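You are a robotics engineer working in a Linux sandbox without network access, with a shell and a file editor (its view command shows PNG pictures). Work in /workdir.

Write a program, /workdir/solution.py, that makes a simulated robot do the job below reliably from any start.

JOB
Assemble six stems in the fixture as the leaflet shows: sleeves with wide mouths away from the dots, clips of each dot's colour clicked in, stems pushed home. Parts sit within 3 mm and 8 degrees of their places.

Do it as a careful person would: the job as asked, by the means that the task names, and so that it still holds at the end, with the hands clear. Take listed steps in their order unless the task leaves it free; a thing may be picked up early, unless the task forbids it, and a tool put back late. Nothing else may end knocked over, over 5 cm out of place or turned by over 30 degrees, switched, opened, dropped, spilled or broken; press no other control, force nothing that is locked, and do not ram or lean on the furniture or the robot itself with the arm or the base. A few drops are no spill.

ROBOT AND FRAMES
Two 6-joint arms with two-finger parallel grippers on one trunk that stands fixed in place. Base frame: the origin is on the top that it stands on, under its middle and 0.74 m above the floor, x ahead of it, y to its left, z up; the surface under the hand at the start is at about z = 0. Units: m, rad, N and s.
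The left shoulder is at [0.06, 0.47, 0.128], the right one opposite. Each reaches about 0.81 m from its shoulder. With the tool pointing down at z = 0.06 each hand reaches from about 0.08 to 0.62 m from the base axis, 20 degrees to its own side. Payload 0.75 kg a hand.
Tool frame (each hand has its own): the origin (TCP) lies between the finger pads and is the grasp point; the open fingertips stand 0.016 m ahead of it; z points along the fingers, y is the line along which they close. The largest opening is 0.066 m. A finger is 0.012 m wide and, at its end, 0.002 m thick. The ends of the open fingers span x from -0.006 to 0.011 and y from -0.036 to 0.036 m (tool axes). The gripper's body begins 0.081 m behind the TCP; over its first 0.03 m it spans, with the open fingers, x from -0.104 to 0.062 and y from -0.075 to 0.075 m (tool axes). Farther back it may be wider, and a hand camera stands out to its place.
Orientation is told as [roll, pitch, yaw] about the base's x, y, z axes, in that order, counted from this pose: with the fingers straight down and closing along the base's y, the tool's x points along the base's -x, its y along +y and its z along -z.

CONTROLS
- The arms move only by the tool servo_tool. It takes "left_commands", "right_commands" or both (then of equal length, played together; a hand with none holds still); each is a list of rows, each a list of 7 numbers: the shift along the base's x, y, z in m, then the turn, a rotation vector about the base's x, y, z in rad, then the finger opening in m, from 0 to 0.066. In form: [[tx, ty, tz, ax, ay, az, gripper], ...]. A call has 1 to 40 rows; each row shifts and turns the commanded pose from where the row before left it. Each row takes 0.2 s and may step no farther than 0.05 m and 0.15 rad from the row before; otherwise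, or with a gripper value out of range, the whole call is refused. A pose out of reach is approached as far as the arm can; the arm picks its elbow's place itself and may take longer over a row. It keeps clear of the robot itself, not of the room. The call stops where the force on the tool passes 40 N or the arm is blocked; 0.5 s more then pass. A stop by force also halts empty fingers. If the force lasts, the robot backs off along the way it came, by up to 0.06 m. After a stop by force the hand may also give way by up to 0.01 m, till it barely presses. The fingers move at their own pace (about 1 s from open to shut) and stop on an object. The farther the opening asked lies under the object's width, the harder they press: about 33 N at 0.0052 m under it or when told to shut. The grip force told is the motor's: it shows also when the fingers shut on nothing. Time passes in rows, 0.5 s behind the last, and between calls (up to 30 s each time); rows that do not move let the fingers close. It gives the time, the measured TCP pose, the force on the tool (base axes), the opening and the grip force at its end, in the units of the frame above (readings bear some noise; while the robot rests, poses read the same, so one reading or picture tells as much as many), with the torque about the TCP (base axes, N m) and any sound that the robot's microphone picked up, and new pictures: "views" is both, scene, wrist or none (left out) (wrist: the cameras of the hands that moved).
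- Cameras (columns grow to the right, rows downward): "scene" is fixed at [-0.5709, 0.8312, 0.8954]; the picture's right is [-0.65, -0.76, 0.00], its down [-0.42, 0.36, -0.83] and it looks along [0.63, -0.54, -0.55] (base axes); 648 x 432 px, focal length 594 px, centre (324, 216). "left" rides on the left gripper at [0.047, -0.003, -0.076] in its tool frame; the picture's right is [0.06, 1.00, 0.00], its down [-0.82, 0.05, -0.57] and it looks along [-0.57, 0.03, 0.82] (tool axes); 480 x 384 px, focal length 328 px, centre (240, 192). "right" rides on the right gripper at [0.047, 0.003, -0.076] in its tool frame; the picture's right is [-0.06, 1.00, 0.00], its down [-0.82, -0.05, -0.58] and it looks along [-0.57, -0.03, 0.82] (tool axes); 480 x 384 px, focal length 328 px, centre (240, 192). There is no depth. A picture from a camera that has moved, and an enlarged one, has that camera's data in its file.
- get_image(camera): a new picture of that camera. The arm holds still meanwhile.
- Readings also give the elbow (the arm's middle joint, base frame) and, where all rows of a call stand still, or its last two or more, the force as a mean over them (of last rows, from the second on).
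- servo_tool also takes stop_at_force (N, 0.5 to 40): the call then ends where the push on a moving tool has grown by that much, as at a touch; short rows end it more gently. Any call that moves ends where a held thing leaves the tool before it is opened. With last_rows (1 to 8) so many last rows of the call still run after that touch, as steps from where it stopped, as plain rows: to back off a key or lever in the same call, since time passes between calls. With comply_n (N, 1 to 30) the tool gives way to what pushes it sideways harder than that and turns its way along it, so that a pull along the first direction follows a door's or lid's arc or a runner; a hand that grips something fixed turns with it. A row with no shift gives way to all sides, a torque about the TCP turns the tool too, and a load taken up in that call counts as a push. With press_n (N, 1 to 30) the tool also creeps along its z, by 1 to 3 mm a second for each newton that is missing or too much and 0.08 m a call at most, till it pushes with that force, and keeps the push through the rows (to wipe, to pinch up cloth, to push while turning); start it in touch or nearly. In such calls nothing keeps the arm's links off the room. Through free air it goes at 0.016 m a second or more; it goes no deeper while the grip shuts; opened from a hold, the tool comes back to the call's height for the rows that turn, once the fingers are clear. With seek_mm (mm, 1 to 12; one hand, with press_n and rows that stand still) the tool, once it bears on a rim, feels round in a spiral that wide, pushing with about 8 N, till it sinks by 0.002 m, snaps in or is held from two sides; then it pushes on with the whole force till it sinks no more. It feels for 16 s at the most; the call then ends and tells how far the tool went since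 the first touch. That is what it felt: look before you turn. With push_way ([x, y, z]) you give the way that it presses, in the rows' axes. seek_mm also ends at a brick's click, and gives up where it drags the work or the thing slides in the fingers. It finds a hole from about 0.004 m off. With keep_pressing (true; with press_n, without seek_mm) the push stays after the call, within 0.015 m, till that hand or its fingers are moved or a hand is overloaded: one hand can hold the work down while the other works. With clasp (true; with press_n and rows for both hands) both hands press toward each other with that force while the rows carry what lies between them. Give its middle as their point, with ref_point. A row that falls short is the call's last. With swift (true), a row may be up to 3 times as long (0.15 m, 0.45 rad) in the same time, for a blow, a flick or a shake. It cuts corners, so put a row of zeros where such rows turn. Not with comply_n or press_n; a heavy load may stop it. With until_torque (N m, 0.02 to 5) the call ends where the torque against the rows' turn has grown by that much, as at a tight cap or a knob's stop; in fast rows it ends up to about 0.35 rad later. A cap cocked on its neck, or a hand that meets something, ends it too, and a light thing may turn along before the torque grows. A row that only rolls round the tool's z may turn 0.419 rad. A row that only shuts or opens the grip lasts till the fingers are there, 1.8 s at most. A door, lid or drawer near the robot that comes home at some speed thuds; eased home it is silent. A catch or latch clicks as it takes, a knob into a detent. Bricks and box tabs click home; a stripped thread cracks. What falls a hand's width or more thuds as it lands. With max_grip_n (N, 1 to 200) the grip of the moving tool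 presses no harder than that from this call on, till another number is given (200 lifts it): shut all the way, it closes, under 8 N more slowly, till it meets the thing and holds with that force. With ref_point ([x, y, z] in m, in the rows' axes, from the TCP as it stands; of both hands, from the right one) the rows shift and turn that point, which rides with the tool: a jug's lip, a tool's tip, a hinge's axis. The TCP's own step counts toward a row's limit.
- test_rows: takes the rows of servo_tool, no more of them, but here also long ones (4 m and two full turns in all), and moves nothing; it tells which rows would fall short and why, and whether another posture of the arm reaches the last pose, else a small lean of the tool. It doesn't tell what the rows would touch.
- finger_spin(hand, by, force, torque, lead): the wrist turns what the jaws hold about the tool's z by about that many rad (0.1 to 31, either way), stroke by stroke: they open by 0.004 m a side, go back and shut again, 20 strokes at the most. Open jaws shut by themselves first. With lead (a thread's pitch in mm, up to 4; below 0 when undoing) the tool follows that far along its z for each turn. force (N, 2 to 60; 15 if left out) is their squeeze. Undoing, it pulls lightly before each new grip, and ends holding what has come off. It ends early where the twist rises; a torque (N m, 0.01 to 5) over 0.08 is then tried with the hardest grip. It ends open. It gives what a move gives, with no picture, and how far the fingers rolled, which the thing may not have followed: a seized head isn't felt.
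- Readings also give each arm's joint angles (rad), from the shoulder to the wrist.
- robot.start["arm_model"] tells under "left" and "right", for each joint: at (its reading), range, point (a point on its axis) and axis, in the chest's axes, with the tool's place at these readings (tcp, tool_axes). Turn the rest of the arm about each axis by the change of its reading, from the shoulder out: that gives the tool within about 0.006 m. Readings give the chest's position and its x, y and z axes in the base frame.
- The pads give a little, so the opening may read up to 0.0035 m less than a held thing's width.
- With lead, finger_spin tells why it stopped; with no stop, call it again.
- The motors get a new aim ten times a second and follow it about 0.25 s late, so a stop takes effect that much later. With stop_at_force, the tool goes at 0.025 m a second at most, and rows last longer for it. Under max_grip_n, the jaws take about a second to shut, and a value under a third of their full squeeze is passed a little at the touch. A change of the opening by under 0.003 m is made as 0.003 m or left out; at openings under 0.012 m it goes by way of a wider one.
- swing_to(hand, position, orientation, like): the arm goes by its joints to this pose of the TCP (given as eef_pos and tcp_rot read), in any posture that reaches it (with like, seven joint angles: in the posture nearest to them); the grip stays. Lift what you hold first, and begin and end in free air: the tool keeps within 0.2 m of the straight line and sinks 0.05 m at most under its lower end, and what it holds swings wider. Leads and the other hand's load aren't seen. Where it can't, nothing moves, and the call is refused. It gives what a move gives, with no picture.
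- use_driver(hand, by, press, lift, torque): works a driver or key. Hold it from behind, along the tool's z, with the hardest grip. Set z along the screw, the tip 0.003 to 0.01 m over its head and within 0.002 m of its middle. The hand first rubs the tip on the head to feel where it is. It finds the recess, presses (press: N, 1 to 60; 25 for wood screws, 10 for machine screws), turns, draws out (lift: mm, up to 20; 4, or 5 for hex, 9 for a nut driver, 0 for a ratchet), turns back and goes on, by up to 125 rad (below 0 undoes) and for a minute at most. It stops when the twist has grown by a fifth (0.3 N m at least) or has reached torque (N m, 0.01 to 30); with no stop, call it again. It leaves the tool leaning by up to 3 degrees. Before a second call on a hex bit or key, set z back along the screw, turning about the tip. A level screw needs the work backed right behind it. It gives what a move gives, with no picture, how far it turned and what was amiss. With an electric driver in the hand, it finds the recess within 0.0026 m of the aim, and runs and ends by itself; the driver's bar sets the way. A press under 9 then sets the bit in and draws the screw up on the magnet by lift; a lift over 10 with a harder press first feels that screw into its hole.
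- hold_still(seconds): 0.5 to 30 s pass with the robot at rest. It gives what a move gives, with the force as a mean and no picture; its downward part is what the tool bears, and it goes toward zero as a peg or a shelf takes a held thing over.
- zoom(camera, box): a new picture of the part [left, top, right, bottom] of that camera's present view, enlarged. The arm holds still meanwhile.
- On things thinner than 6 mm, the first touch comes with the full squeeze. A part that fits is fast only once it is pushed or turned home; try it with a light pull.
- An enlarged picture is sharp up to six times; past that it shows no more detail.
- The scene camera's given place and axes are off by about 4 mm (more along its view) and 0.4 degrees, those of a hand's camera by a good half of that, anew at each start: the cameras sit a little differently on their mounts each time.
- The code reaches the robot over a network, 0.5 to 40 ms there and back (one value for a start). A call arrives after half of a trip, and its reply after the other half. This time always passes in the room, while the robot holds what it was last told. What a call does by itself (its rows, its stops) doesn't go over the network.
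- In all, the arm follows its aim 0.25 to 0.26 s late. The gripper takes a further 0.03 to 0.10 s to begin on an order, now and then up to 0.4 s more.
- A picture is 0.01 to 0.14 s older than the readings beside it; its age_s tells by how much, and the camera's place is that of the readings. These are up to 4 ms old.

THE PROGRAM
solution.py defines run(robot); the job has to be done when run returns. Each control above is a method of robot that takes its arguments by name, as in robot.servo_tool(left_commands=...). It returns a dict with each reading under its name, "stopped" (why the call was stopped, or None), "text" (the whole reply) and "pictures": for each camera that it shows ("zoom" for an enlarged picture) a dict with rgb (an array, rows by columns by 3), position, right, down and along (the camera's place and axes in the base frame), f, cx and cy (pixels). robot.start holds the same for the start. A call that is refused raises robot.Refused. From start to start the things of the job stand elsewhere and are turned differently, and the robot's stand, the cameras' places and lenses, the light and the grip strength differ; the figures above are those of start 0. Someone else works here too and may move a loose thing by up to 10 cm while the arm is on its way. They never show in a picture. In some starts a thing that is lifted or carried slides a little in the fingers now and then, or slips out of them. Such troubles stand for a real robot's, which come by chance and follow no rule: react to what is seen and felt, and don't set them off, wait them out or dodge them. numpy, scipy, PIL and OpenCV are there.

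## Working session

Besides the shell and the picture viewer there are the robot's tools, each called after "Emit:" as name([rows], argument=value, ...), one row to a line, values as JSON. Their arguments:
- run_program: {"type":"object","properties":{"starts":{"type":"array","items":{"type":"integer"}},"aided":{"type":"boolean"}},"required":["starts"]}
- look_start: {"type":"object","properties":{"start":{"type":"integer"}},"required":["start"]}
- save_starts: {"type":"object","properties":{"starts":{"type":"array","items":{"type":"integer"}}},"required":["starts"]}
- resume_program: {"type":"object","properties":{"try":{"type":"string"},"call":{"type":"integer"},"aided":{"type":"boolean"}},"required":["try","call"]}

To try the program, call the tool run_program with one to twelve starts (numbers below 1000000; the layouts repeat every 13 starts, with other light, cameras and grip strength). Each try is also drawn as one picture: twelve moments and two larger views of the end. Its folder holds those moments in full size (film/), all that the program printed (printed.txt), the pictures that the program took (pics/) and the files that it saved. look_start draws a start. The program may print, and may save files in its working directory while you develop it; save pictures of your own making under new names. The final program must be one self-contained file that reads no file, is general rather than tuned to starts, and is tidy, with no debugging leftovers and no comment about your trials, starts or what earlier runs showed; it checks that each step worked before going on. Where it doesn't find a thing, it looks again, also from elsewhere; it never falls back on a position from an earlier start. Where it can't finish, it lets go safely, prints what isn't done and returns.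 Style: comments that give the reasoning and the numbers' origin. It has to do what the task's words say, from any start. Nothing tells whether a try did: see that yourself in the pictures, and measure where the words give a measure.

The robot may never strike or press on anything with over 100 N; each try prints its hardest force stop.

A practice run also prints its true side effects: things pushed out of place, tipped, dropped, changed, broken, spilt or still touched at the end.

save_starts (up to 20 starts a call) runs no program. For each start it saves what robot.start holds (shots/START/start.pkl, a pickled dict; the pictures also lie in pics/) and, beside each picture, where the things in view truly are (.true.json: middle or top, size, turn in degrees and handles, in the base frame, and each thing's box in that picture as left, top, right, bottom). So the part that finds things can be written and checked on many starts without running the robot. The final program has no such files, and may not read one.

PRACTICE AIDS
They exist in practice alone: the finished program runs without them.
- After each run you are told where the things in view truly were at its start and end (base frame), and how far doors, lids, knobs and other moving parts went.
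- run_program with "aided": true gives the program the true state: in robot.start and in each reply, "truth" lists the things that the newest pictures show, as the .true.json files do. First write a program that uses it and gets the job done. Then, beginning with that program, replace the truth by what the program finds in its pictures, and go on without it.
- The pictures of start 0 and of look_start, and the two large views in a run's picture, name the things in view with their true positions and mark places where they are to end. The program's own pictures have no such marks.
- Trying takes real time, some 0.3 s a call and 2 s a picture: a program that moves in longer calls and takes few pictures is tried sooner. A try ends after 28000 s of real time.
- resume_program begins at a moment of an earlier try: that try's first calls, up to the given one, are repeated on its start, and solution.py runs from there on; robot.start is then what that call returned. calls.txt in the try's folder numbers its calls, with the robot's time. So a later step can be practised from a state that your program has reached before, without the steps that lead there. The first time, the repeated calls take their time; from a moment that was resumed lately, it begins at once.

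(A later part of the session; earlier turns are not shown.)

```bash
cd /workdir && cat dev/p5_plan.py
```

```text
# ----------------------------------------------------------------------------- planning

CRUISE = 90.0       # fingertips in transit: 30 mm over the filled fixture, for load and sag
OWN_SIDE = 590.0    # the table's half width; a wall or other furniture stands beyond
FAR_SIDE = 320.0    # the other arm waits beyond this

# The outside of the hand is a cross: the fingers' rail, a bracket ahead and the camera behind.
BODY = np.array([(x, y, z) for x in (-30, 25) for y in (-75, -38, 0, 38, 75) for z in (-90, -115)]
                + [(x, y, z) for x, z in ((-108, -105), (-108, -150), (-70, -105), (58, -97)) for y in (-24, 24)]
                + [(x, y, z) for x in (-30, 30) for y in (-35, 35) for z in (-180, -235)], float)


class Kind(namedtuple("Kind", "name shape length width rests opening gripped depth spots ends pitches spare_spots slants")):
    """The size is that of a part's patch of colour, `rests` are the poses in which it can lie on
    a floor (upright first), `gripped` is what the fingers read on it. They take it at one of the
    `spots` along it, their lowest corner `depth` under its axis, at one of the `pitches`. Just
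    to move it, any of the `spare_spots` and `slants` (roll and skew, either way) will do."""

    def fits(self, width):
        return abs(width - self.gripped) < 2


# The hand's pose is in the part's `frame`. Only a square grasp serves for fitting.
Grasp = namedtuple("Grasp", "cost hand opening square")
NO_GRASP = Grasp(np.inf, None, None, False)


def rests(*poses):
    return [shift(z=height) @ turn(z=yaw * DEG) @ turn(roll * DEG, pitch * DEG) for height, roll, pitch, yaw in poses]


# A sleeve is taken between its lugs. It can also lie on a lug, or on its pocket.
SLEEVE = Kind("sleeve", sleeve_shape(), 96, 20,
              rests((SLEEVE_AXIS, 0, 0, 0), (SLEEVE_AXIS, 180, 0, 0),
                    *((z, s * roll, 0, 0) for z, roll in ((13.2, 42), (17, 90), (13.2, 138)) for s in (-1, 1))),
              42, 28.1, 6.0, (1.6,), (0, 180), (0, -8, 8, -16, 16, -23, 23, -30, 30), (1.6, -34, 41),
              ((0, 0), (10, 0), (18, 0), (36, 0), (45, 0), (0, 25), (10, 25)))
# A clip is taken as low as the pocket's rails allow. It can lie on any of its sides.
CLIPS = {colour: Kind(colour + " clip", clip_shape(colour), 16, 10,
                      rests((CLIP_MIDDLE, 0, 0, 0), (4, 180, 0, 0), (5.4, 90, 0, 0), (5.4, -90, 0, 0), (8.5, 0, -90, 0), (8.5, 0, 90, 0)),
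                      24, 10.3, 2.0, (0,), (0, 180), SLEEVE.pitches, (0,), ((0, 0), (10, 0), (20, 0), (0, 90)))
         for colour in ("red", "green", "blue")}
# A stem is taken behind its middle, leaning back, so that the camera sees the tip ahead.
STEM = Kind("stem", stem_shape(), 210, 7, rests((STEM_AXIS, 0, 0, 0)),
            26, 8.0, 4.0, (-50, -30, -12), (0,), (-12, -18, -9, -6, -24), (-12, -55, 35, 85), ((0, 0), (10, 0), (20, 0)))

# The normals of the flats that the pads line up with: every 45 degrees round a part, and its ends.
FLATS = np.array([(0, np.cos(a), np.sin(a)) for a in np.arange(8) * 45 * DEG] + [(1, 0, 0), (-1, 0, 0)])


class Part:
    """A part rests on a level floor at this height, or, if that is None, is perched anyhow."""

    def __init__(self, kind, place, floor=None, score=1.0):
        self.kind, self.floor, self.score = kind, floor, score
        self.handled = False
        self.put(place)

    def put(self, place):
        self.rest = max(self.kind.rests, key=lambda rest: round(rest[2, :3] @ place[2, :3], 6))
        self.ground = level(place @ inv(self.rest), self.floor)
        self.pose = place if self.floor is None else self.ground @ self.rest
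        # Grasps are planned in a level frame at its middle, but follow a long perched part's slant.
        self.frame = pose(self.ground[:3, :3], self.pose[:3, 3])
        if self.floor is None and not self.small and place[2, 2] > np.cos(35 * DEG):
            self.rest, self.frame = self.kind.rests[0], place

    @property
    def upright(self):
        return self.rest is self.kind.rests[0]

    @property
    def small(self):
        return self.kind.length < 30

    @property
    def block(self):
        half = np.array([self.kind.length / 2 + 3, 0.7 * self.kind.width, 0.65 * self.kind.width])
        return self.pose, -half, half


def fingers(opening):
    """Points on the outside of the fingers, in the hand's frame."""
    outline = ((-5, 1.8, 0), (5, 1.8, 0), (-9, 4, -12), (7, 7, -12), (10, 13, -25), (14, 21, -44), (-23, 5, -50))
    return np.array([(x, s * (opening / 2 + y), z) for x, y, z in outline for s in (-1, 1)])


def clearance(points, blocks):
    """How far each point is from the nearest of these blocks: (pose, low corner, high corner)."""
    gaps = [np.full(len(points), np.inf)]
    for place, low, high in blocks:
        p = apply(inv(place), points)
        gaps.append(np.maximum(low - p, p - high).max(1))
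    return np.min(gaps, 0)


def raised(hand, z):
    """The hand drawn back along its fingers up to this height."""
    return hand @ shift(z=max(z - hand[2, 3], 0) / hand[2, 2])


def grasp_pose(spot, end, pitch, depth, roll=0):
    """The hand in the part's frame. The fingertips are 10 mm wide, so a corner dips with
    pitch; they are set so that the slanting pads stay centred on the spot."""
    slant = np.sin(pitch * DEG)
    return (shift(spot) @ turn(x=roll * DEG) @ turn(z=end * DEG)
            @ hand_pose(-(2 + 1.5 * depth) * slant, 0, 5 * abs(slant) - depth, 0, pitch * DEG))


def pinched(held):
    """Where a part ends up in the hand's frame once the pads have closed on it."""
    flat = FLATS[np.argmax(FLATS @ held[1, :3])]
    axis = np.cross(flat, held[1, :3])
    spot = shift(inv(held)[0, 3])
    held = held @ spot @ turn(*axis * np.arcsin(norm(axis)) / (norm(axis) + 1e-9))
    return shift(y=-held[1, 3]) @ held @ inv(spot)


def landing(kind, held):
    """The most upright rest in which a part held like this can be laid down with level
    jaws (off slanting ones it rolls), and with the hand's body off the table."""
    def merit(rest):
        hand = rest @ inv(held)
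        return rest[2, 2] - 10 * max(abs(hand[2, 1]) - 0.3, 0) - max(10 - apply(hand, BODY)[:, 2].min(), 0) / 5
    return max(kind.rests, key=merit)


def makeshifts(kind):
    """Grasps that will do to move a part: anywhere along it, slanting, or shallow."""
    grasps = []
    slants = {(a * roll, b * skew) for roll, skew in kind.slants for a, b in product((-1, 1), repeat=2)}
    for spot, end, pitch, (roll, skew), loss in product(kind.spare_spots, (0, 180), (0, -15, 15, -30, 28, -45),
                                                        sorted(slants), (0, 0.1, 0.2, 0.3, 0.37)):
        # Slanting pads lever a clip about more readily than a long part.
        cost = abs(spot) / 25 + abs(pitch) / 12 + abs(roll) / (3 if kind.length < 30 else 6) + abs(skew) / 8 + 20 * loss
        # Rolled, the lower finger is in the way of going deep, the more so the wider they open.
        grasps.append(Grasp(cost, grasp_pose(spot, end + skew, pitch, kind.depth - loss * kind.width, roll),
                            (kind.gripped + 8 if roll else kind.opening) + min(abs(skew) / 3, 9), False))
    return grasps


def rightings(part):
    """Grasps after which a tumbled part can be laid down more upright than it is."""
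    if part.small:
        # The hand's body lets it pitch from -52 to 38 degrees: just a quarter turn. The
        # clip's closed sides are a better hold than its ends.
        hands = [turn(z=end * DEG) @ hand_pose(pitch=pitch * DEG) @ shift(z=-1.2) for end in range(0, 360, 90) for pitch in (-52, 38)]
        grasps = [Grasp(2 * abs(hand[:3, 1] @ part.rest[:3, 0]), hand, 28, False) for hand in hands]
    else:
        # From 33 degrees the pads turn a sleeve on to its next flat.
        grasps = [Grasp(abs(pitch) / 12, grasp_pose(1.6, end, pitch, 2, roll), 36, False)
                  for end in (0, 180) for pitch in (0, -15, 15) for roll in (-33, 33)]
    return [grasp for grasp in grasps
            if landing(part.kind, pinched(inv(part.frame @ grasp.hand) @ part.pose))[2, 2] > part.rest[2, 2] + 0.1]


class Planner:
    """Chooses grasps, viewpoints and routes that the arms can reach without touching anything."""

    def __init__(self, arms):
        self.arms = arms
        # Upright cylinders in the base frame (centre, radius, top): the mast, which leans back,
        # and the arms' feet, with the margin that the controls keep round them, and turrets.
        self.columns = [((x, 0), radius, top) for x, radius, top in ((-10, 50, 65), (-10, 34, 135), (-25, 30, 250), (-70, 50, 2000))]
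        self.columns += [(arm.pivots[0, :2], radius, top) for arm in arms for radius, top in ((116, 76), (55, 170))]
        self.room = []                      # blocks: the leaflet and the wall
        self.bench, self.rack = [], []      # the fixture and the clips' rack, where the fingers work
        self.loose = []                     # parts seen lying about

    def distances(self, arm, points, bench=True):
        """How far each of these points in the world is from the nearest fixed thing."""
        p, outwards = apply(inv(arm.base), points), points[:, 1] * np.sign(arm.pivots[0, 1])
        gaps = [OWN_SIDE - outwards, FAR_SIDE + outwards, clearance(points, self.room + (self.bench + self.rack if bench else []))]
        gaps += [np.maximum(np.hypot(*(p[:, :2] - centre).T) - radius, p[:, 2] - top) for centre, radius, top in self.columns]
        return np.min(gaps, 0)

    def neighbours(self, part):
        return self.bench + self.rack + [other.block for other in self.loose if other is not part]

    def strain(self, arm, hand, q, load=(), working=False):
        """A cost for one pose: 0 if easy, growing near obstacles and the ends of the joints'
        ranges, infinite if unsafe. `load` holds points of a carried part in the hand's frame."""
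        if q is None or not SWING[0] < q[0] < SWING[1] or not 0.5 < q[2] < 2.8 or abs(q[5]) > 2.93 or arm.cramped(q):
            return np.inf
        body, tips = apply(hand, BODY), apply(hand, np.vstack([fingers(44), *load]))
        room = min(self.distances(arm, body).min(), body[:, 2].min() - 4,
                   clearance(body, [part.block for part in self.loose]).min(),
                   self.distances(arm, tips, not working).min(),
                   self.distances(arm, arm.links(q)).min() - 26)                # half a link's width
        if room < 6:
            return np.inf
        return (max(0, 25 - room) / 5 + 60 * max(0, q[0] - SWING[1] + 0.06) + 35 * max(0, 1.0 - q[2]) ** 2
                + 5 * max(0, abs(q[5]) - 2.6))

    def cost(self, arm, hands, working=True):
        """The worst strain among these poses. What has failed before had better be done otherwise."""
        worst = 0.0
        for hand in hands:
            failures = sum(near(hand, bad, spread(40, 40, 100, 5, 5, 15)) for bad in arm.bad_poses)
            worst = max(worst, self.strain(arm, hand, arm.joints_for(hand), working=working) + 3 * failures)
            if worst == np.inf:
                break
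        return worst

    def easiest(self, arm, hands):
        """The first of these poses that is easy, else the least hard."""
        return min(hands, key=lambda hand: max(self.cost(arm, [hand]), 3))

    def above(self, arm, hand):
        """Where the approach to this pose begins. That is at cruising height, but lower
        where the arm would be at full stretch or would lean back against the wall."""
        heights = [z for z in (CRUISE, 72, 55) if z > hand[2, 3] + 28] or [max(hand[2, 3], CRUISE)]
        costs = [self.cost(arm, [raised(hand, z)], False) + (CRUISE - z) / 12 for z in heights]
        return raised(hand, heights[np.argmin(costs)])

    def approach(self, arm, hand):
        """The cost of coming down to this pose."""
        if self.cost(arm, [hand]) == np.inf:
            return np.inf
        over = self.above(arm, hand)
        return self.cost(arm, [hand, over]) + (CRUISE - over[2, 3]) / 12

    def holds(self, kind, places):
        """For each arm, the square grasps with which it can hold a part at all these places and
        see its front end (25 of the 30 degrees in view), each with what it costs more than its best."""
        holds = {}
        for arm in self.arms:
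            grasps = []
            for spot, end, pitch in product(kind.spots, kind.ends, kind.pitches):
                hand = grasp_pose(spot, end, pitch, kind.depth)
                tip = apply(inv(hand @ arm.mount), (kind.length / 2 * np.cos(end * DEG), 0, 0))
                if tip[1] < tip[2] * np.tan(25 * DEG):
                    cost = (abs(pitch - kind.pitches[0]) + abs(spot - kind.spots[0])) / 8
                    grasps.append(Grasp(cost + self.cost(arm, [place @ hand for place in places]), hand, kind.opening, True))
            least = min(grasp.cost for grasp in grasps)
            holds[arm] = [grasp._replace(cost=grasp.cost - least) for grasp in grasps if grasp.cost < np.inf]
        return holds

    def grasp(self, part, grasps, limit=np.inf):
        """The best of these grasps (listed by arm) for a part as it lies, and its arm."""
        best, chosen = NO_GRASP, None
        for grasp, arm in sorted(((grasp, arm) for arm in grasps for grasp in grasps[arm]), key=lambda pair: pair[0].cost):
            if grasp.cost >= min(best.cost, limit):
                break
            hand = part.frame @ grasp.hand
            # The fingers come down wide open, so that the camera sees past them, until 30 mm short.
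            tips = apply(hand, np.vstack([fingers(opening) - (0, 0, back) for opening, back in ((grasp.opening, 0), (grasp.opening, 12), (66, 30))]))
            if part.floor is None or (tips[:, 2].min() > part.floor - 1 and clearance(tips, self.neighbours(part)).min() > 1.8):
                cost = grasp.cost + self.approach(arm, hand)
                if cost < min(best.cost, limit):
                    best, chosen = grasp._replace(cost=cost), arm
        return best, chosen

    def useful_grasp(self, part, holds, limit):
        """One of the holds for an upright part, else a grasp that rights it."""
        if part.upright:
            return self.grasp(part, holds, limit)
        return self.grasp(part, dict.fromkeys(self.arms, rightings(part) if part.floor is not None else []), limit + 3)

    def handy_spot(self, arm, holds):
        """The arm's load as it would lie in the nearest free place where it can be put down and
        (unless `holds` is None) taken up again with ease. None if there is none."""
        kind = arm.load.kind
        rest = landing(kind, arm.held)
        here = level(arm.hand @ arm.held @ inv(rest), 0)
        outline = list(product(np.linspace(-0.55, 0.55, 12) * kind.length, (-kind.width, 0, kind.width), [0]))
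        moves = product(range(-420, 421, 35), range(-420, 421, 35), range(-150, 181, 30))
        for x, y, yaw in sorted(moves, key=lambda move: np.hypot(move[0], move[1]) + abs(move[2])):
            part = Part(kind, shift(x, y) @ here @ turn(z=yaw * DEG) @ rest, 0)
            points, hand = apply(part.frame, outline), part.pose @ inv(arm.held)
            if (min(self.distances(arm, points).min(), clearance(points, self.neighbours(part)).min()) > 20
                    and clearance(apply(hand, fingers(kind.opening)), self.neighbours(part)).min() > 5
                    and apply(inv(arm.base), points)[:, 0].min() > 0 and self.approach(arm, hand) < 6
                    and (holds is None or self.useful_grasp(part, holds, 3)[1])):
                return part
        return None

    def viewpoint(self, arm, point, distance, yaws=range(0, 360, 30)):
        """A hand pose from which the camera looks at this point, as steeply as may be, or None."""
        best = (np.inf, None)
        for pitch in (15, 0, -15):
            for yaw in yaws:
                hand = hand_pose(0, 0, 0, yaw * DEG, pitch * DEG)
                hand = shift(*(point - apply(hand @ arm.mount, (0, 0, distance)))) @ hand
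                q = arm.joints_for(hand)
                cost = self.strain(arm, hand, q)
                if cost < np.inf:
                    best = min(best, (cost + (15 - pitch) / 10 + norm(q - arm.q) / 2, hand), key=lambda item: item[0])
        return best[1]

    def route(self, arm, goal):
        """Hand poses that lead to a goal in free air: up if need be, then straight across if
        that is free, else by way of one pose in the open in front of the arm's base."""
        load = []
        if arm.load:
            kind = arm.load.kind
            ends = product(np.linspace(-0.53, 0.53, 7) * kind.length, (-0.7 * kind.width, 0.7 * kind.width), [-0.6 * kind.width])
            load = [apply(arm.held, list(ends))]
        start = arm.hand
        if start[2, 3] < 50 or self.strain(arm, start, arm.q, load) == np.inf:
            start = self.above(arm, start)

        def free(a, b):
            return all(q is not None and (self.strain(arm, hand, q, load) < np.inf or norm(gap(hand, goal)[:3]) < 1)
                       for hand, q in arm.along(a, b))

        if free(start, goal):
            return [start, goal]
        inward = -np.sign(arm.pivots[0, 1])
        vias = [arm.base @ shift(*arm.pivots[0, :2]) @ turn(z=inward * swing * DEG) @ hand_pose(radius, 0, z, yaw * DEG)
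                for swing, radius, z, yaw in product((15, 35, 55, 70), (260, 340, 420), (CRUISE, 180), range(-150, 151, 50))]
        vias.sort(key=lambda via: sum(norm(d[:3]) + 60 * norm(d[3:]) for d in (gap(start, via), gap(via, goal))))
        for via in vias:
            if self.strain(arm, via, arm.joints_for(via), load) < np.inf and free(start, via) and free(via, goal):
                return [start, via, goal]
        raise Mishap(f"the {arm.side} arm finds no free way")
```

```bash
cd /workdir && cat dev/hooks.py && cat dev/x14.py && cat tmp/sum.sh tmp/r.sh
```

```text
# ============================== development hooks
import pickle, time, sys, os, warnings
warnings.simplefilter('ignore')
np.set_printoptions(suppress=True, linewidth=220, precision=2)
_log = open('log.txt', 'a', buffering=1)
_raw = open('raw.pkl', 'ab')
DBG = dict(calls=0, pics=0, clock=0, truth=None, save=True)
def log(*a): print(f"[{DBG['calls']} {DBG['clock']:.0f}s]", *a, file=_log)
def fmt(T):
    e = Rotation.from_matrix(T[:3, :3]).as_euler('xyz') / DEG
    return f"({T[0,3]:.1f},{T[1,3]:.1f},{T[2,3]:.1f}|{e[0]:.1f},{e[1]:.1f},{e[2]:.1f})"
def fmh(T): return fmt(T @ pose(DOWN))
class Spy:
    def __init__(s, r): pickle.dump({a: b for a, b in r.start.items() if a != 'pictures'}, open('start.pkl', 'wb')); s.r = r; s.start = r.start; s.Refused = r.Refused
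    def __getattr__(s, n):
        f = getattr(s.r, n)
        def g(**k):
            if n == 'servo_tool': flush_pics()
            DBG['calls'] += 1; r = f(**k); DBG['clock'] = r.get('clock', DBG['clock'])
            if r.get('truth'): DBG['truth'] = r['truth']
            if n == 'servo_tool':
                pickle.dump((DBG['calls'], k, {a: b for a, b in r.items() if a not in ('pictures', 'truth', 'text')}), _raw); _raw.flush()
                h = 'left' if 'left_commands' in k else 'right'; rows = np.array(k[h + '_commands'])
                ex = {a: b for a, b in r.items() if not (a.startswith(('left_', 'right_', 'chest', 'stops so', 'stopped in')) or a.endswith('z of') or a in ('clock', 'text', 'pictures', 'truth', 'arm_model') or b is None)}
                more = [l for l in r['text'].split('\n') if l and not l.startswith(('left', 'right', 'chest', 'clock', 'truth', 'heard', 'stop'))]
                if more: ex['text'] = more
                log(' ', h[0], len(rows), (rows[:, :3].sum(0) * 1000).round(1), f"g{rows[-1,6]*1000:.0f}", {a: b for a, b in k.items() if 'commands' not in a and a != 'views'} or '', '->', (np.array(r[h + '_eef_pos']) * 1000).round(1), 'F', r[h + '_force'], f"w{r[h+'_gripper_width']*1000:.1f}", ex or '')
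            return r
        return g
_pinit = Picture.__init__
def _pi(s, data):
    _pinit(s, data); DBG['pics'] += 1; s.n = DBG['calls']; s.data = data; s.ms = []; s.truth = DBG['truth']
Picture.__init__ = _pi
_minit = Match.__init__
NAMES = {id(FIXTURE): 'fix', id(SLEEVE.shape): 'sleeve', id(STEM.shape): 'stem', id(LEAFLET): 'leaf', **{id(k.shape): 'clip' for k in CLIPS.values()}}
def _mi(s, picture, shape, guess, cov, blockers=()):
    t = time.time(); _minit(s, picture, shape, guess, cov, blockers); name = NAMES.get(id(shape), 'other')
    d = twist(inv(guess) @ s.pose); d[3:] /= DEG
    picture.ms.append(dict(name=name, colour=shape.colour, guess=guess, cov=cov, pose=s.pose, score=s.score, merit=s.merit, blockers=[(NAMES.get(id(a)), b) for a, b in blockers], px=s._view(s.pose)[0]))
    log(f"   match {name} pic{picture.n} score {s.score:.2f} n {s.seen} d {d.round(1)} wh {s.whole:.2f} m {s.merit:.3g} {time.time()-t:.2f}s")
    if picture not in PENDING: PENDING.append(picture)
PENDING = []
def flush_pics():
    while PENDING:
        picture = PENDING.pop()
        if not DBG['save']: continue
        over = cv2.resize(cv2.convertScaleAbs(picture.rgb, alpha=1.35), None, fx=2, fy=2, interpolation=cv2.INTER_CUBIC)
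        for m in picture.ms:
            if any(o['name'] == m['name'] and o['merit'] > m['merit'] and norm(o['pose'][:3, 3] - m['pose'][:3, 3]) < 30 for o in picture.ms): continue
            px = m['px']
            for u in ((px[picture.shows(px)] + .5) * 2 - .5).round().astype(int): over[u[1]:u[1] + 2, u[0]:u[0] + 2] = dict(fix=(0, 255, 255), sleeve=(255, 255, 0)).get(m['name'], (255, 255, 255))
        os.makedirs('o', exist_ok=True); cv2.imwrite(f'o/{picture.n}.jpg', over[..., ::-1])
        pickle.dump(dict(data={k: v for k, v in picture.data.items() if k != 'rgb'}, png=cv2.imencode('.png', picture.rgb)[1], free=np.packbits(picture.free), ms=[{k: v for k, v in m.items() if k != 'px'} for m in picture.ms], arm=getattr(picture, 'arm', None), truth=picture.truth), open(f'o/{picture.n}.pkl', 'wb'))
Match.__init__ = _mi
_apic = Arm.picture
def _ap(s, *a, **k):
    p = _apic(s, *a, **k); p.arm = dict(side=s.side, hand=s.hand, mount=s.mount, q=s.q, width=s.width, base=s.base); return p
Arm.picture = _ap
def snap(arm, name, box=None):
    r = arm.robot.get_image(camera=arm.side) if box is None else arm.robot.zoom(camera=arm.side, box=box)
    cv2.imwrite(name + '.png', list(r['pictures'].values())[0]['rgb'][..., ::-1])
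def truth(kind): return [t for t in DBG['truth'] if kind in t['name']]
def brief(kind): return [(t['centre'], t['yaw'], t['tilt'], t['foot_top_z']) for t in truth(kind) if t['centre'][2] > 0.028]
def tpose(t): return shift(*np.array(t['centre']) * 1000) @ turn(z=t['yaw'] * DEG)
GLOB = dict(FIXTURE=FIXTURE, SLEEVE=SLEEVE, STEM=STEM, **{'c' + k: v for k, v in CLIPS.items()})
GLOB.update({f'{k}r{i}': r for k, v in list(GLOB.items()) if k != 'FIXTURE' for i, r in enumerate(v.rests)})
CLS = dict(Bay=Bay, Picture=Picture, Job=Job, Arm=Arm, Planner=Planner, Part=Part, Grasp=Grasp)
def _flat(o, seen):
    for k, v in GLOB.items():
        if o is v: return ('#g', k)
    if isinstance(o, Spy): return ('#r',)
    if isinstance(o, Grasp): return ('#t', [_flat(v, seen) for v in o])
    if isinstance(o, Picture): return ('#o', 'Picture', id(o), {k: ('#v', getattr(o, k)) for k in ('f', 'centre', 'size')})
    if type(o).__name__ in CLS:
        if id(o) in seen: return ('#ref', id(o))
        seen.add(id(o)); return ('#o', type(o).__name__, id(o), {k: _flat(v, seen) for k, v in o.__dict__.items() if k != 'failures'})
    if isinstance(o, dict): return ('#d', [(_flat(k, seen), _flat(v, seen)) for k, v in o.items()])
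    if isinstance(o, (list, tuple)): return ('#l' if isinstance(o, list) else '#u', [_flat(v, seen) for v in o])
    return ('#v', o)
def _unflat(f, robot, seen):
    u = lambda x: _unflat(x, robot, seen); t = f[0]
    if t == '#g': return GLOB[f[1]]
    if t == '#r': return robot
    if t == '#t': return Grasp(*map(u, f[1]))
    if t == '#ref': return seen[f[1]]
    if t == '#o':
        o = seen[f[2]] = CLS[f[1]].__new__(CLS[f[1]]); o.__dict__.update({k: u(v) for k, v in f[3].items()}); return o
    if t == '#d': return {u(k): u(v) for k, v in f[1]}
    if t == '#l': return [u(v) for v in f[1]]
    if t == '#u': return tuple(u(v) for v in f[1])
    return f[1]
def save_job(job, name):
    os.makedirs('ck', exist_ok=True); pickle.dump((_flat(job, set()), DBG['calls']), open(f'ck/{name}.pkl', 'wb')); log('CHECKPOINT', name, DBG['calls'])
def load_job(robot, f):
    d, DBG['calls'] = pickle.load(open(f, 'rb')); old = _unflat(d, robot, {})
    job = Job(robot); fresh = job.arms; job.__dict__.update(old.__dict__)
    for a, b in zip(job.arms, fresh):
        a.__dict__.update({k: v for k, v in b.__dict__.items() if k not in a.__dict__}); a._note(robot.start)
    return job
def wrap(cls, name, before=None, after=None):
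    f = getattr(cls, name)
    def g(*a, **k):
        if before: before(*a, **k)
        r = f(*a, **k)
        if after: after(r, *a, **k)
        return r
    setattr(cls, name, g)
T0 = time.time()
def _loc(r, a, p, shape, guesses, *b, **k):
    log('  located', NAMES.get(id(shape)), 'NONE' if r is None else fmt(r), 'hand', fmh(a.hand))
wrap(Arm, 'believe', after=lambda r, a, s: log('  located', 'NONE' if r is None else fmt(r), f'score {s.score:.2f}', 'hand', fmh(a.hand)))
wrap(Arm, 'locate_held', after=lambda r, a, p, shape, guess, *b, **k: log('  held', fmt(pose(DOWN) @ guess), '->', 'NONE' if r is None else fmt(pose(DOWN) @ r)))
wrap(Arm, 'go', after=lambda r, a, h, *b, **k: log('  go', fmh(h), 'off', gap(h, a.hand)[:3].round(1)))
wrap(Arm, 'lean', after=lambda r, a, e: log('  lean', e.round(0), fmh(a.hand)))
wrap(Arm, 'feel', after=lambda r, a, *b, **k: log('  felt', fmh(a.hand)))
wrap(Job, 'scan', after=lambda r, j, *b: log(' known', [(p.kind.name, p.pose[:2, 3].round().astype(int).tolist(), int(heading(p.ground) / DEG), int(np.arccos(p.rest[2, 2]) / DEG), round(float(p.score), 2)) for p in j.plan.loose]))
wrap(Job, 'prepare', after=lambda r, j: log('PREPARED', ''.join(b.colour[0] for b in j.bays), len(j.plan.loose), fmt(inv(j.arms[0].base)), fmt(inv(j.arms[1].base)), [(p.kind.name[:2], *p.pose[:3, 3].round().astype(int).tolist(), round(float(p.score), 2)) for p in j.plan.loose]))
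wrap(Job, 'choose', after=lambda r, j, *b: log(' CHOSE', r and (r[0].kind.name, fmt(r[0].pose), r[2].side, round(float(r[1].cost), 1), fmh(r[1].hand), 'square' if r[1].square else 'SHUNT')))
def _att(j, step, bay, *b):
    save_job(j, f'{step}{bay.number}'); log('STEP', step, bay.number, f'real {time.time()-T0:.0f}s')
wrap(Job, 'attempt', before=_att)
_merr = Mishap.__init__
def _mm(s, *a): _merr(s, *a); log('MISHAP', *a); DBG['mishap'] = True
Mishap.__init__ = _mm
def allthings(robot):
    r = robot.get_image(camera='scene'); cv2.imwrite(f"scene{DBG['calls']}.jpg", r['pictures']['scene']['rgb'][..., ::-1])
    return [(''.join(w[:3] for w in t['name'].split()[-2:]), [int(round(v * 1000)) for v in t['centre']], t['yaw'], t['tilt']) for t in r.get('truth') or []]
def _rec(j, *b):
    if DBG['truth']: log('TRUTH', allthings(j.busy.robot))
wrap(Job, 'recover', before=_rec)
wrap(Job, 'run', after=lambda r, j: DBG['truth'] and log('FINAL', allthings(j.busy.robot)))
def _chk(r, j, a, p, bay):
    if DBG['truth']: log('  TRUE', [(t['name'].split()[-1], [int(round(v * 1000)) for v in t['centre']], t['yaw'], t['tilt']) for t in DBG['truth'] if t['centre'][2] > 0.028 and abs(t['centre'][0] * 1000 - apply(inv(a.base), (bay.x, 0, 0))[0]) < 24])
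wrap(Job, 'check_sleeve', after=_chk)
_run = run
def run(robot):
    try: main(Spy(robot))
    finally: flush_pics(); log('END', f'real {time.time()-T0:.0f}s')
main = _run
def main(robot):
    job = load_job(robot, '/workdir/runs/040_start8/ck/clip4.pkl'); arm = job.arms[0]
    hand = hand_pose(-98.8, -389.5, 20, -88.4*DEG) @ inv(hand_pose()) @ grasp_pose(0, 0, 8, 2)
    log(fmh(hand), arm.joints_for(hand), fmh(arm.hand))
    q = arm.joints_for(hand)
    path = [arm._chain(arm.q + t * (q - arm.q))[0] for t in np.linspace(0, 1, 13)]
    inward = arm.pivots[0] - path[-1][:3, 3]
    steps = [gap(a, b) for a, b in zip(path, path[1:])] + [np.r_[8 * inward[:2] / norm(inward[:2]), -4, 0, 0, 0]]
    for op in (66, 24, 0):
        arm.opening = op
        r = robot.test_rows(right_commands=arm._rows(steps)); print(op, {k: v for k, v in r.items() if k != 'pictures'})
#!/bin/bash
# usage: sum.sh run  -> terse account of every start of that run
for d in /workdir/runs/$1_*; do echo "== $(basename $d) $(tail -1 $d/log.txt)"; awk '/ STEP /{st=$4 $5} /MISHAP/{sub(/MISHAP/,""); print "  " st, $0} /SHUNT/{print "  " st, $1, "shunt", $4, $5, $6, $7} /located NONE/{print "  " st, $1, "none", $6}' $d/log.txt | cut -c1-110 | head -${2:-12}; grep -A30 Traceback $d/printed.txt | tail -3; done
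#!/bin/bash
# usage: r.sh run from to -> moves between those calls
awk -F'[][]' -v a=$2 -v b=$3 '{split($2,x," "); if (x[1]>=a && x[1]<=b) print}' $(ls -d /workdir/runs/$1* | head -1)/log.txt | grep -v "match\|located (0.0\|TRUTH\|known" | cut -c1-${4:-150}
```

```bash
cd /workdir && cat dev/p1_geom.py dev/p3_shapes.py
```

```text
from collections import namedtuple
from contextlib import suppress
from itertools import product

import cv2
import numpy as np
from scipy.linalg import block_diag
from scipy.spatial.transform import Rotation

# ----------------------------------------------------------------------------- poses
# Lengths are in mm throughout; only the calls to the robot use metres. A pose is a
# 4 x 4 matrix, a twist is [shift in mm, rotation vector in rad].

DEG = np.pi / 180
DOWN = np.diag([-1.0, 1.0, -1.0])       # the tool's axes at roll = pitch = yaw = 0


def pose(R=None, p=(0, 0, 0)):
    T = np.eye(4)
    T[:3, 3] = p
    if R is not None:
        T[:3, :3] = R
    return T


def shift(x=0.0, y=0.0, z=0.0):
    return pose(None, (x, y, z))


def turn(x=0.0, y=0.0, z=0.0):
    return pose(cv2.Rodrigues(np.array([x, y, z], float))[0])


def inv(T):
    return pose(T[:3, :3].T, -T[:3, :3].T @ T[:3, 3])


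def apply(T, points):
    return np.asarray(points, float) @ T[:3, :3].T + T[:3, 3]


def rotvec(T):
    return Rotation.from_matrix(T[:3, :3]).as_rotvec()


def twist(T):
    return np.r_[T[:3, 3], rotvec(T)]


def untwist(d):
    return shift(*d[:3]) @ turn(*d[3:])


def gap(A, B):
    """The twist in the base's axes that takes pose A to pose B."""
    return np.r_[B[:3, 3] - A[:3, 3], rotvec(B @ inv(A))]


def nudge(T, d):
    """Pose T moved by a twist in the base's axes."""
    return pose(turn(*d[3:])[:3, :3] @ T[:3, :3], T[:3, 3] + d[:3])


def heading(T):
    return np.arctan2(T[1, 0], T[0, 0])


def level(T, z=None):
    """Pose T laid flat, optionally at height z."""
    return shift(T[0, 3], T[1, 3], T[2, 3] if z is None else z) @ turn(z=heading(T))


def spread(x, y, z, roll, pitch, yaw):
    """Standard deviations of a pose along and about its own axes, from mm and degrees."""
    return np.array([x, y, z, roll * DEG, pitch * DEG, yaw * DEG])


def near(seen, wanted, limits):
    return seen is not None and bool((np.abs(twist(inv(wanted) @ seen)) < limits).all())


def norm(v):
    return float(np.linalg.norm(v))


def axes_pose(axes, p):
    U, _, V = np.linalg.svd(np.array(axes, float).T)    # the readings are rounded
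    return pose(U @ V, p)


# ----------------------------------------------------------------------------- shapes

class Shape:
    """A rigid thing as the edges that show in a picture and the solids that hide them."""

    def __init__(self, colour=None, solid=0.0):
        self.colour = colour
        self.core = np.outer(np.linspace(-solid, solid, 30 if solid else 0), (1, 0, 0))     # points inside it
        self.faces = []                     # flat sides: the normal, and points with their shades
        self.marks = np.zeros((0, 6))       # points on sharp edges, with their tangents
        self.boxes = np.zeros((0, 2, 3))
        self.tubes = []                     # round bodies about x: x0, r0, x1, r1, points

    def line(self, a, b, count):
        a, b = np.array(a, float), np.array(b, float)
        points = a + np.outer((np.arange(count) + 0.5) / count, b - a)
        self._add(points, np.tile((b - a) / norm(b - a), (count, 1)))

    def chain(self, corners, counts):
        for i, count in enumerate(counts):
            self.line(corners[i], corners[(i + 1) % len(corners)], count)

    def arc(self, centre, u, v, radius, count, start=-180, end=180):
        a = (start + (end - start) * (np.arange(count)[:, None] + 0.5) / count) * DEG
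        self._add(centre + radius * (np.cos(a) * u + np.sin(a) * v), np.cos(a) * v - np.sin(a) * u)

    def ring(self, x, radius, count, half=180):
        """A circle about x, or the part of it within `half` degrees of the top."""
        self.arc(np.array([x, 0, 0]), np.array([0, 0, 1]), np.array([0, 1, 0]), radius, count, -half, half)

    def box(self, a, b):
        self.boxes = np.vstack([self.boxes, [[np.minimum(a, b), np.maximum(a, b)]]])

    def tube(self, x0, r0, x1, r1, count):
        self.tubes.append((x0, r0, x1, r1, count))

    def face(self, normal, *grids):
        """Each grid is lists of x, y and z, and the logarithm of its brightness there."""
        self.faces.append((np.array(normal), np.array([(*p, shade) for *axes, shade in grids for p in product(*axes)])))

    def _add(self, points, tangents):
        self.marks = np.vstack([self.marks, np.hstack([points, tangents])])

    def all_edges(self, eye):
        """The sharp edges and the outlines of the round bodies as seen from the eye."""
        rows = [self.marks]
        for x0, r0, x1, r1, count in self.tubes:
            slope = (r1 - r0) / (x1 - x0)
            cosine = (r0 + slope * (eye[0] - x0)) / np.hypot(eye[1], eye[2])
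            t = (np.arange(count)[:, None] + 0.5) / max(count, 1)
            for side in (-1, 1):
                a = np.arctan2(eye[2], eye[1]) + side * np.arccos(np.clip(cosine, -1, 1))
                along = np.array([1, slope * np.cos(a), slope * np.sin(a)])
                first = np.array([x0, r0 * np.cos(a), r0 * np.sin(a)])
                rows.append(np.hstack([first + t * (x1 - x0) * along, np.tile(along / norm(along), (count, 1))]))
        return np.vstack(rows)

    def edges(self, eye):
        rows = self.all_edges(eye)
        return rows[~self.hides(rows[:, :3], eye)]

    def hides(self, points, eye, margin=-0.3):
        """Which points a solid hides from the eye. Solids are grown by the margin: shrunk a
        little so as not to hide their own edges, grown to keep clear of another thing's."""
        way = eye - points
        way[np.abs(way) < 1e-6] = 1e-6
        hidden = np.zeros(len(points), bool)
        if len(self.boxes):
            a = (self.boxes[:, 0] - margin - points[:, None]) / way[:, None]
            b = (self.boxes[:, 1] + margin - points[:, None]) / way[:, None]
            near, far = np.minimum(a, b).max(2), np.maximum(a, b).min(2)
            hidden = ((far > near) & (far > 0)).any(1)
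        for x0, r0, x1, r1, _ in self.tubes:
            a = (min(x0, x1) - margin - points[:, 0]) / way[:, 0]
            b = (max(x0, x1) + margin - points[:, 0]) / way[:, 0]
            near, far = np.maximum(np.minimum(a, b), 0), np.maximum(a, b)
            closest = -(points[:, 1:] * way[:, 1:]).sum(1) / (way[:, 1:] ** 2).sum(1)
            across = points[:, 1:] + np.clip(closest, near, far)[:, None] * way[:, 1:]
            hidden |= (far > near) & (np.hypot(*across.T) < min(r0, r1) + margin)
        return hidden


# ----------------------------------------------------------------------------- the things
# All sizes are the things' own, measured in close-up pictures. The world is the fixture's
# frame: origin on the table under its middle, x along the row of bays, the dots towards -y.

PITCH = 48.0                                # from bay to bay
PLATE, BEAM, POSTS = 12.0, 29.6, 45.4       # heights of the fixture's three levels
DOT_Y, DOT_RADIUS = -72.0, 8.4
SLEEVE_AXIS = 12.5                          # above whatever a sleeve lies on
STEM_AXIS, CLIP_MIDDLE = 5.5, 3.5           # likewise
SEAT = 42.5                                 # height of a seated sleeve's axis
POCKET = 3.0                                # the pocket's middle, along the sleeve
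BOARD, RAIL = 8.5, 16.5                     # the rack: a board, and on it the rail where the clips wait


def bay_x(bay):
    return PITCH * (bay - 2.5)


def fixture_shape():
    shape = Shape()
    shape.box((-149.5, -99.3, 0), (149.5, 67.6, PLATE))
    shape.chain([(-149.5, -99.3, PLATE), (149.5, -99.3, PLATE), (149.5, 67.6, PLATE), (-149.5, 67.6, PLATE)],
                [50, 30, 50, 30])
    for x in map(bay_x, range(6)):
        shape.arc(np.array([x, DOT_Y, PLATE]), *np.eye(3)[:2], DOT_RADIUS, 16)
        shape.box((x - 7.9, -56, PLATE), (x + 7.9, 56, BEAM))
        for sx in (-1, 1):
            shape.line((x + sx * 7.9, -40.15, BEAM), (x + sx * 7.9, 40.15, BEAM), 16)
            for sy in (-1, 1):
                def at(across, along, z):
                    return x + sx * across, sy * along, z
                # A block under each end of the beam carries two L-shaped posts.
                shape.box(at(0, 40.15, PLATE), at(19.4, 56, BEAM))
                shape.box(at(15.15, 40.15, PLATE), at(19.4, 56, POSTS))
                shape.box(at(11.95, 51.7, PLATE), at(19.4, 56, POSTS))
                outline = [(19.4, 56), (11.95, 56), (11.95, 51.7), (15.15, 51.7), (15.15, 40.15), (19.4, 40.15)]
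                shape.chain([at(a, b, POSTS) for a, b in outline], [3, 1, 1, 4, 1, 6])
                shape.chain([at(0, 56, PLATE), at(19.4, 56, PLATE), at(19.4, 56, POSTS)], [4, 6])
                shape.chain([at(7.9, 40.15, PLATE), at(19.4, 40.15, PLATE), at(19.4, 40.15, POSTS)], [2, 6])
                shape.chain([at(0, 56, BEAM), at(11.95, 56, BEAM), at(11.95, 56, POSTS)], [3, 3])
                shape.line(at(7.9, 40.15, BEAM), at(15.15, 40.15, BEAM), 2)
    return shape


def sleeve_shape():
    """x runs from the wide mouth to the narrow one, and the clip's pocket faces up."""
    shape = Shape("grey", 44)
    wide, waist, narrow, rib = 13.4, 11.65, 11.95, 13.4
    near, far, floor, rails = -6.5, 12.4, 8.7, 10.85        # the pocket
    for end, radius, mouth in ((-1, wide, 9.5), (1, narrow, 8.0)):
        shape.tube(end * 51, radius - 1.3, end * 49.7, radius, 1)
        shape.ring(end * 49.7, radius, 24)
        shape.ring(end * 51, radius - 1.3, 24)
        shape.ring(end * 51, mouth, 20)
    shape.tube(-49.7, wide, -11.15, wide, 14)
    shape.tube(-11.15, waist, near, waist, 2)
    shape.tube(far, waist, 24, waist, 0)
    shape.tube(24, narrow, 49.7, narrow, 10)
    shape.ring(-11.15, wide, 30)
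    shape.ring(-11.15, waist, 24)
    for a, b in ((14.55, 17.1), (21.3, 23.95)):
        shape.tube(a, rib, b, rib, 0)
        shape.ring(a, rib, 28)
        shape.ring(b, rib, 28)
    shape.box((near, -8, -8), (far, 8, floor))
    for x in (near, far):
        shape.ring(x, waist, 6, 30)
        shape.line((x, -6.4, floor), (x, 6.4, floor), 5)
    for s in (-1, 1):
        for a, b in ((-13.9, -11.3), (14.55, 17.1), (21.3, 23.95)):     # lugs at the sides
            shape.box((a, 0, -3.3), (b, s * 16.55, 3.3))
            for z in (-3.3, 3.3):
                shape.chain([(a, s * 13, z), (a, s * 16.55, z), (b, s * 16.55, z), (b, s * 13, z)], [2, 2, 2])
            for x in (a, b):
                shape.line((x, s * 16.55, 3.3), (x, s * 16.55, -3.3), 2)
        shape.box((near, s * 6.4, 0), (far, s * 8.2, rails))
        shape.chain([(near, s * 6.4, rails), (far, s * 6.4, rails), (far, s * 8.2, rails), (near, s * 8.2, rails)],
                    [8, 1, 8, 1])
        shape.line((near, s * 6.4, floor), (far, s * 6.4, floor), 6)
    return shape


def stem_shape():
    """x runs from the forked head to the tip; the fork's slot is upright."""
    shape = Shape("orange", 90)
    profile = [(108, 2.7), (106, 4.5), (-68.8, 4.5), (-72.3, 7.0), (-75.9, 5.8), (-85.0, 5.8)]
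    for a, b, count in zip(profile, profile[1:], (2, 45, 2, 2, 4)):
        shape.tube(*a, *b, count)
    # The long sides say nothing about where the stem ends, so the few edges across it count more.
    shape.ring(108, 2.7, 30)
    shape.ring(106, 4.5, 50)
    shape.ring(-72.3, 7.0, 16, 90)
    for a, b, y0, y1, z, counts in ((-85.0, -92.9, -8.2, 8.2, 5.0, [2, 6, 2, 6]),       # the collar
                                    (-92.9, -108, 2.9, 7.25, 4.8, [5, 2, 5]),           # the prongs
                                    (-92.9, -108, -2.9, -7.25, 4.8, [5, 2, 5])):
        shape.box((a, y0, -z), (b, y1, z))
        for s in (-1, 1):
            shape.chain([(a, y0, s * z), (b, y0, s * z), (b, y1, s * z), (a, y1, s * z)], counts)
        for y in (y0, y1):
            shape.line((b, y, -z), (b, y, z), 3)
    return shape


def clip_shape(colour):
    """Two rails with a back wall and a floor; the roller sits between them at +x."""
    shape = Shape(colour)
    x, y, z, inner, back, roller = 8.5, 5.4, 3.5, 3.7, -5.4, 1.6
    shape.box((-x, -y, -z), (back, y, z))
    shape.box((-x, -y, -z), (roller, y, -1.5))
    shape.box((roller, -y, -1), (7, y, 1))
    shape.line((back, -inner, z), (back, inner, z), 5)
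    shape.line((7, -inner, 0), (7, inner, 0), 4)
    for level_z in (1, -z):
        shape.line((roller, -inner, level_z), (roller, inner, level_z), 5)
    for s in (-1, 1):
        shape.box((-x, s * inner, -z), (x, s * y, z))
        shape.line((-x, -y, s * z), (-x, y, s * z), 7)
        shape.chain([(-x, s * y, z), (-x, s * y, -z), (x, s * y, -z), (x, s * y, z)], [4, 10, 4, 10])
        shape.chain([(roller, s * inner, -z), (x, s * inner, -z), (x, s * inner, z), (back, s * inner, z)], [4, 4, 8])
        shape.face((0, s, 0), ((-7, -3.5, 0, 3.5, 7), [s * y], (-2, 0, 2), 0))
    rails, between = ((-7, -2.5, 2.5, 7), (-4.5, 4.5)), (-2, 0, 2)
    shape.face((0, 0, 1), (*rails, [z], 0), ([-7.2], between, [z], 0), ((-3.5, -2, -0.5), between, [2], -0.55),
               ((3.3, 4.8), (-1.8, 1.8), [2.3], -0.05))
    shape.face((0, 0, -1), (*rails, [-z], 0), ((-7, -4.5, -2, 0), between, [-z], 0), ((3.8, 5.3), (-1.8, 1.8), [-2], -0.2))
    shape.face((-1, 0, 0), ([-x], (-3.5, 0, 3.5), between, 0))
    shape.face((1, 0, 0), ([x], (-4.5, 4.5), between, 0), ([7], (-1.8, 1.8), (-1, 1), -0.1))
    return shape


def rack_shape():
    shape = Shape()
    for x, y, z in ((115, 25, BOARD - 0.5), (110, 4, RAIL - 0.5)):
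        shape.box((-x, -y, -20), (x, y, z))
        shape.chain([(-x, -y, z), (x, -y, z), (x, y, z), (-x, y, z)], [30, y // 2 + 1] * 2)
    return shape


def leaflet_shape():
    """The origin is the middle of its foot; it leans back by 30 degrees."""
    shape = Shape()
    shape.chain([(0, 210, 0), (151, 210, 263), (151, -210, 263), (0, -210, 0)], [40] * 4)
    return shape


def finger_shape(opening):
    """The fingers' sharp outlines in the hand's frame."""
    shape = Shape()
    for s in (-1, 1):
        y = opening / 2
        shape.chain([(-22.97, s * (y + 5.03), -50), (-4.97, s * y, 0), (4.97, s * y, 0), (4.97, s * (y + 1.78), 0),
                     (9.92, s * (y + 13), -25)], [25, 10, 2, 16])
    return shape


def finger_shadows(opening):
    """Two polygons in the hand's frame that cover all that the camera sees of the fingers."""
    outline = np.array([(-30, 7, -70), (-5, 0, 0), (5, 0, 0), (5, 1.8, 0), (14, 21, -44), (15, 70, -44), (-30, 70, -70)])
    return [(outline + (0, opening / 2, 0)) * (1, s, 1) for s in (-1, 1)]


FIXTURE, RACK, LEAFLET = fixture_shape(), rack_shape(), leaflet_shape()
```

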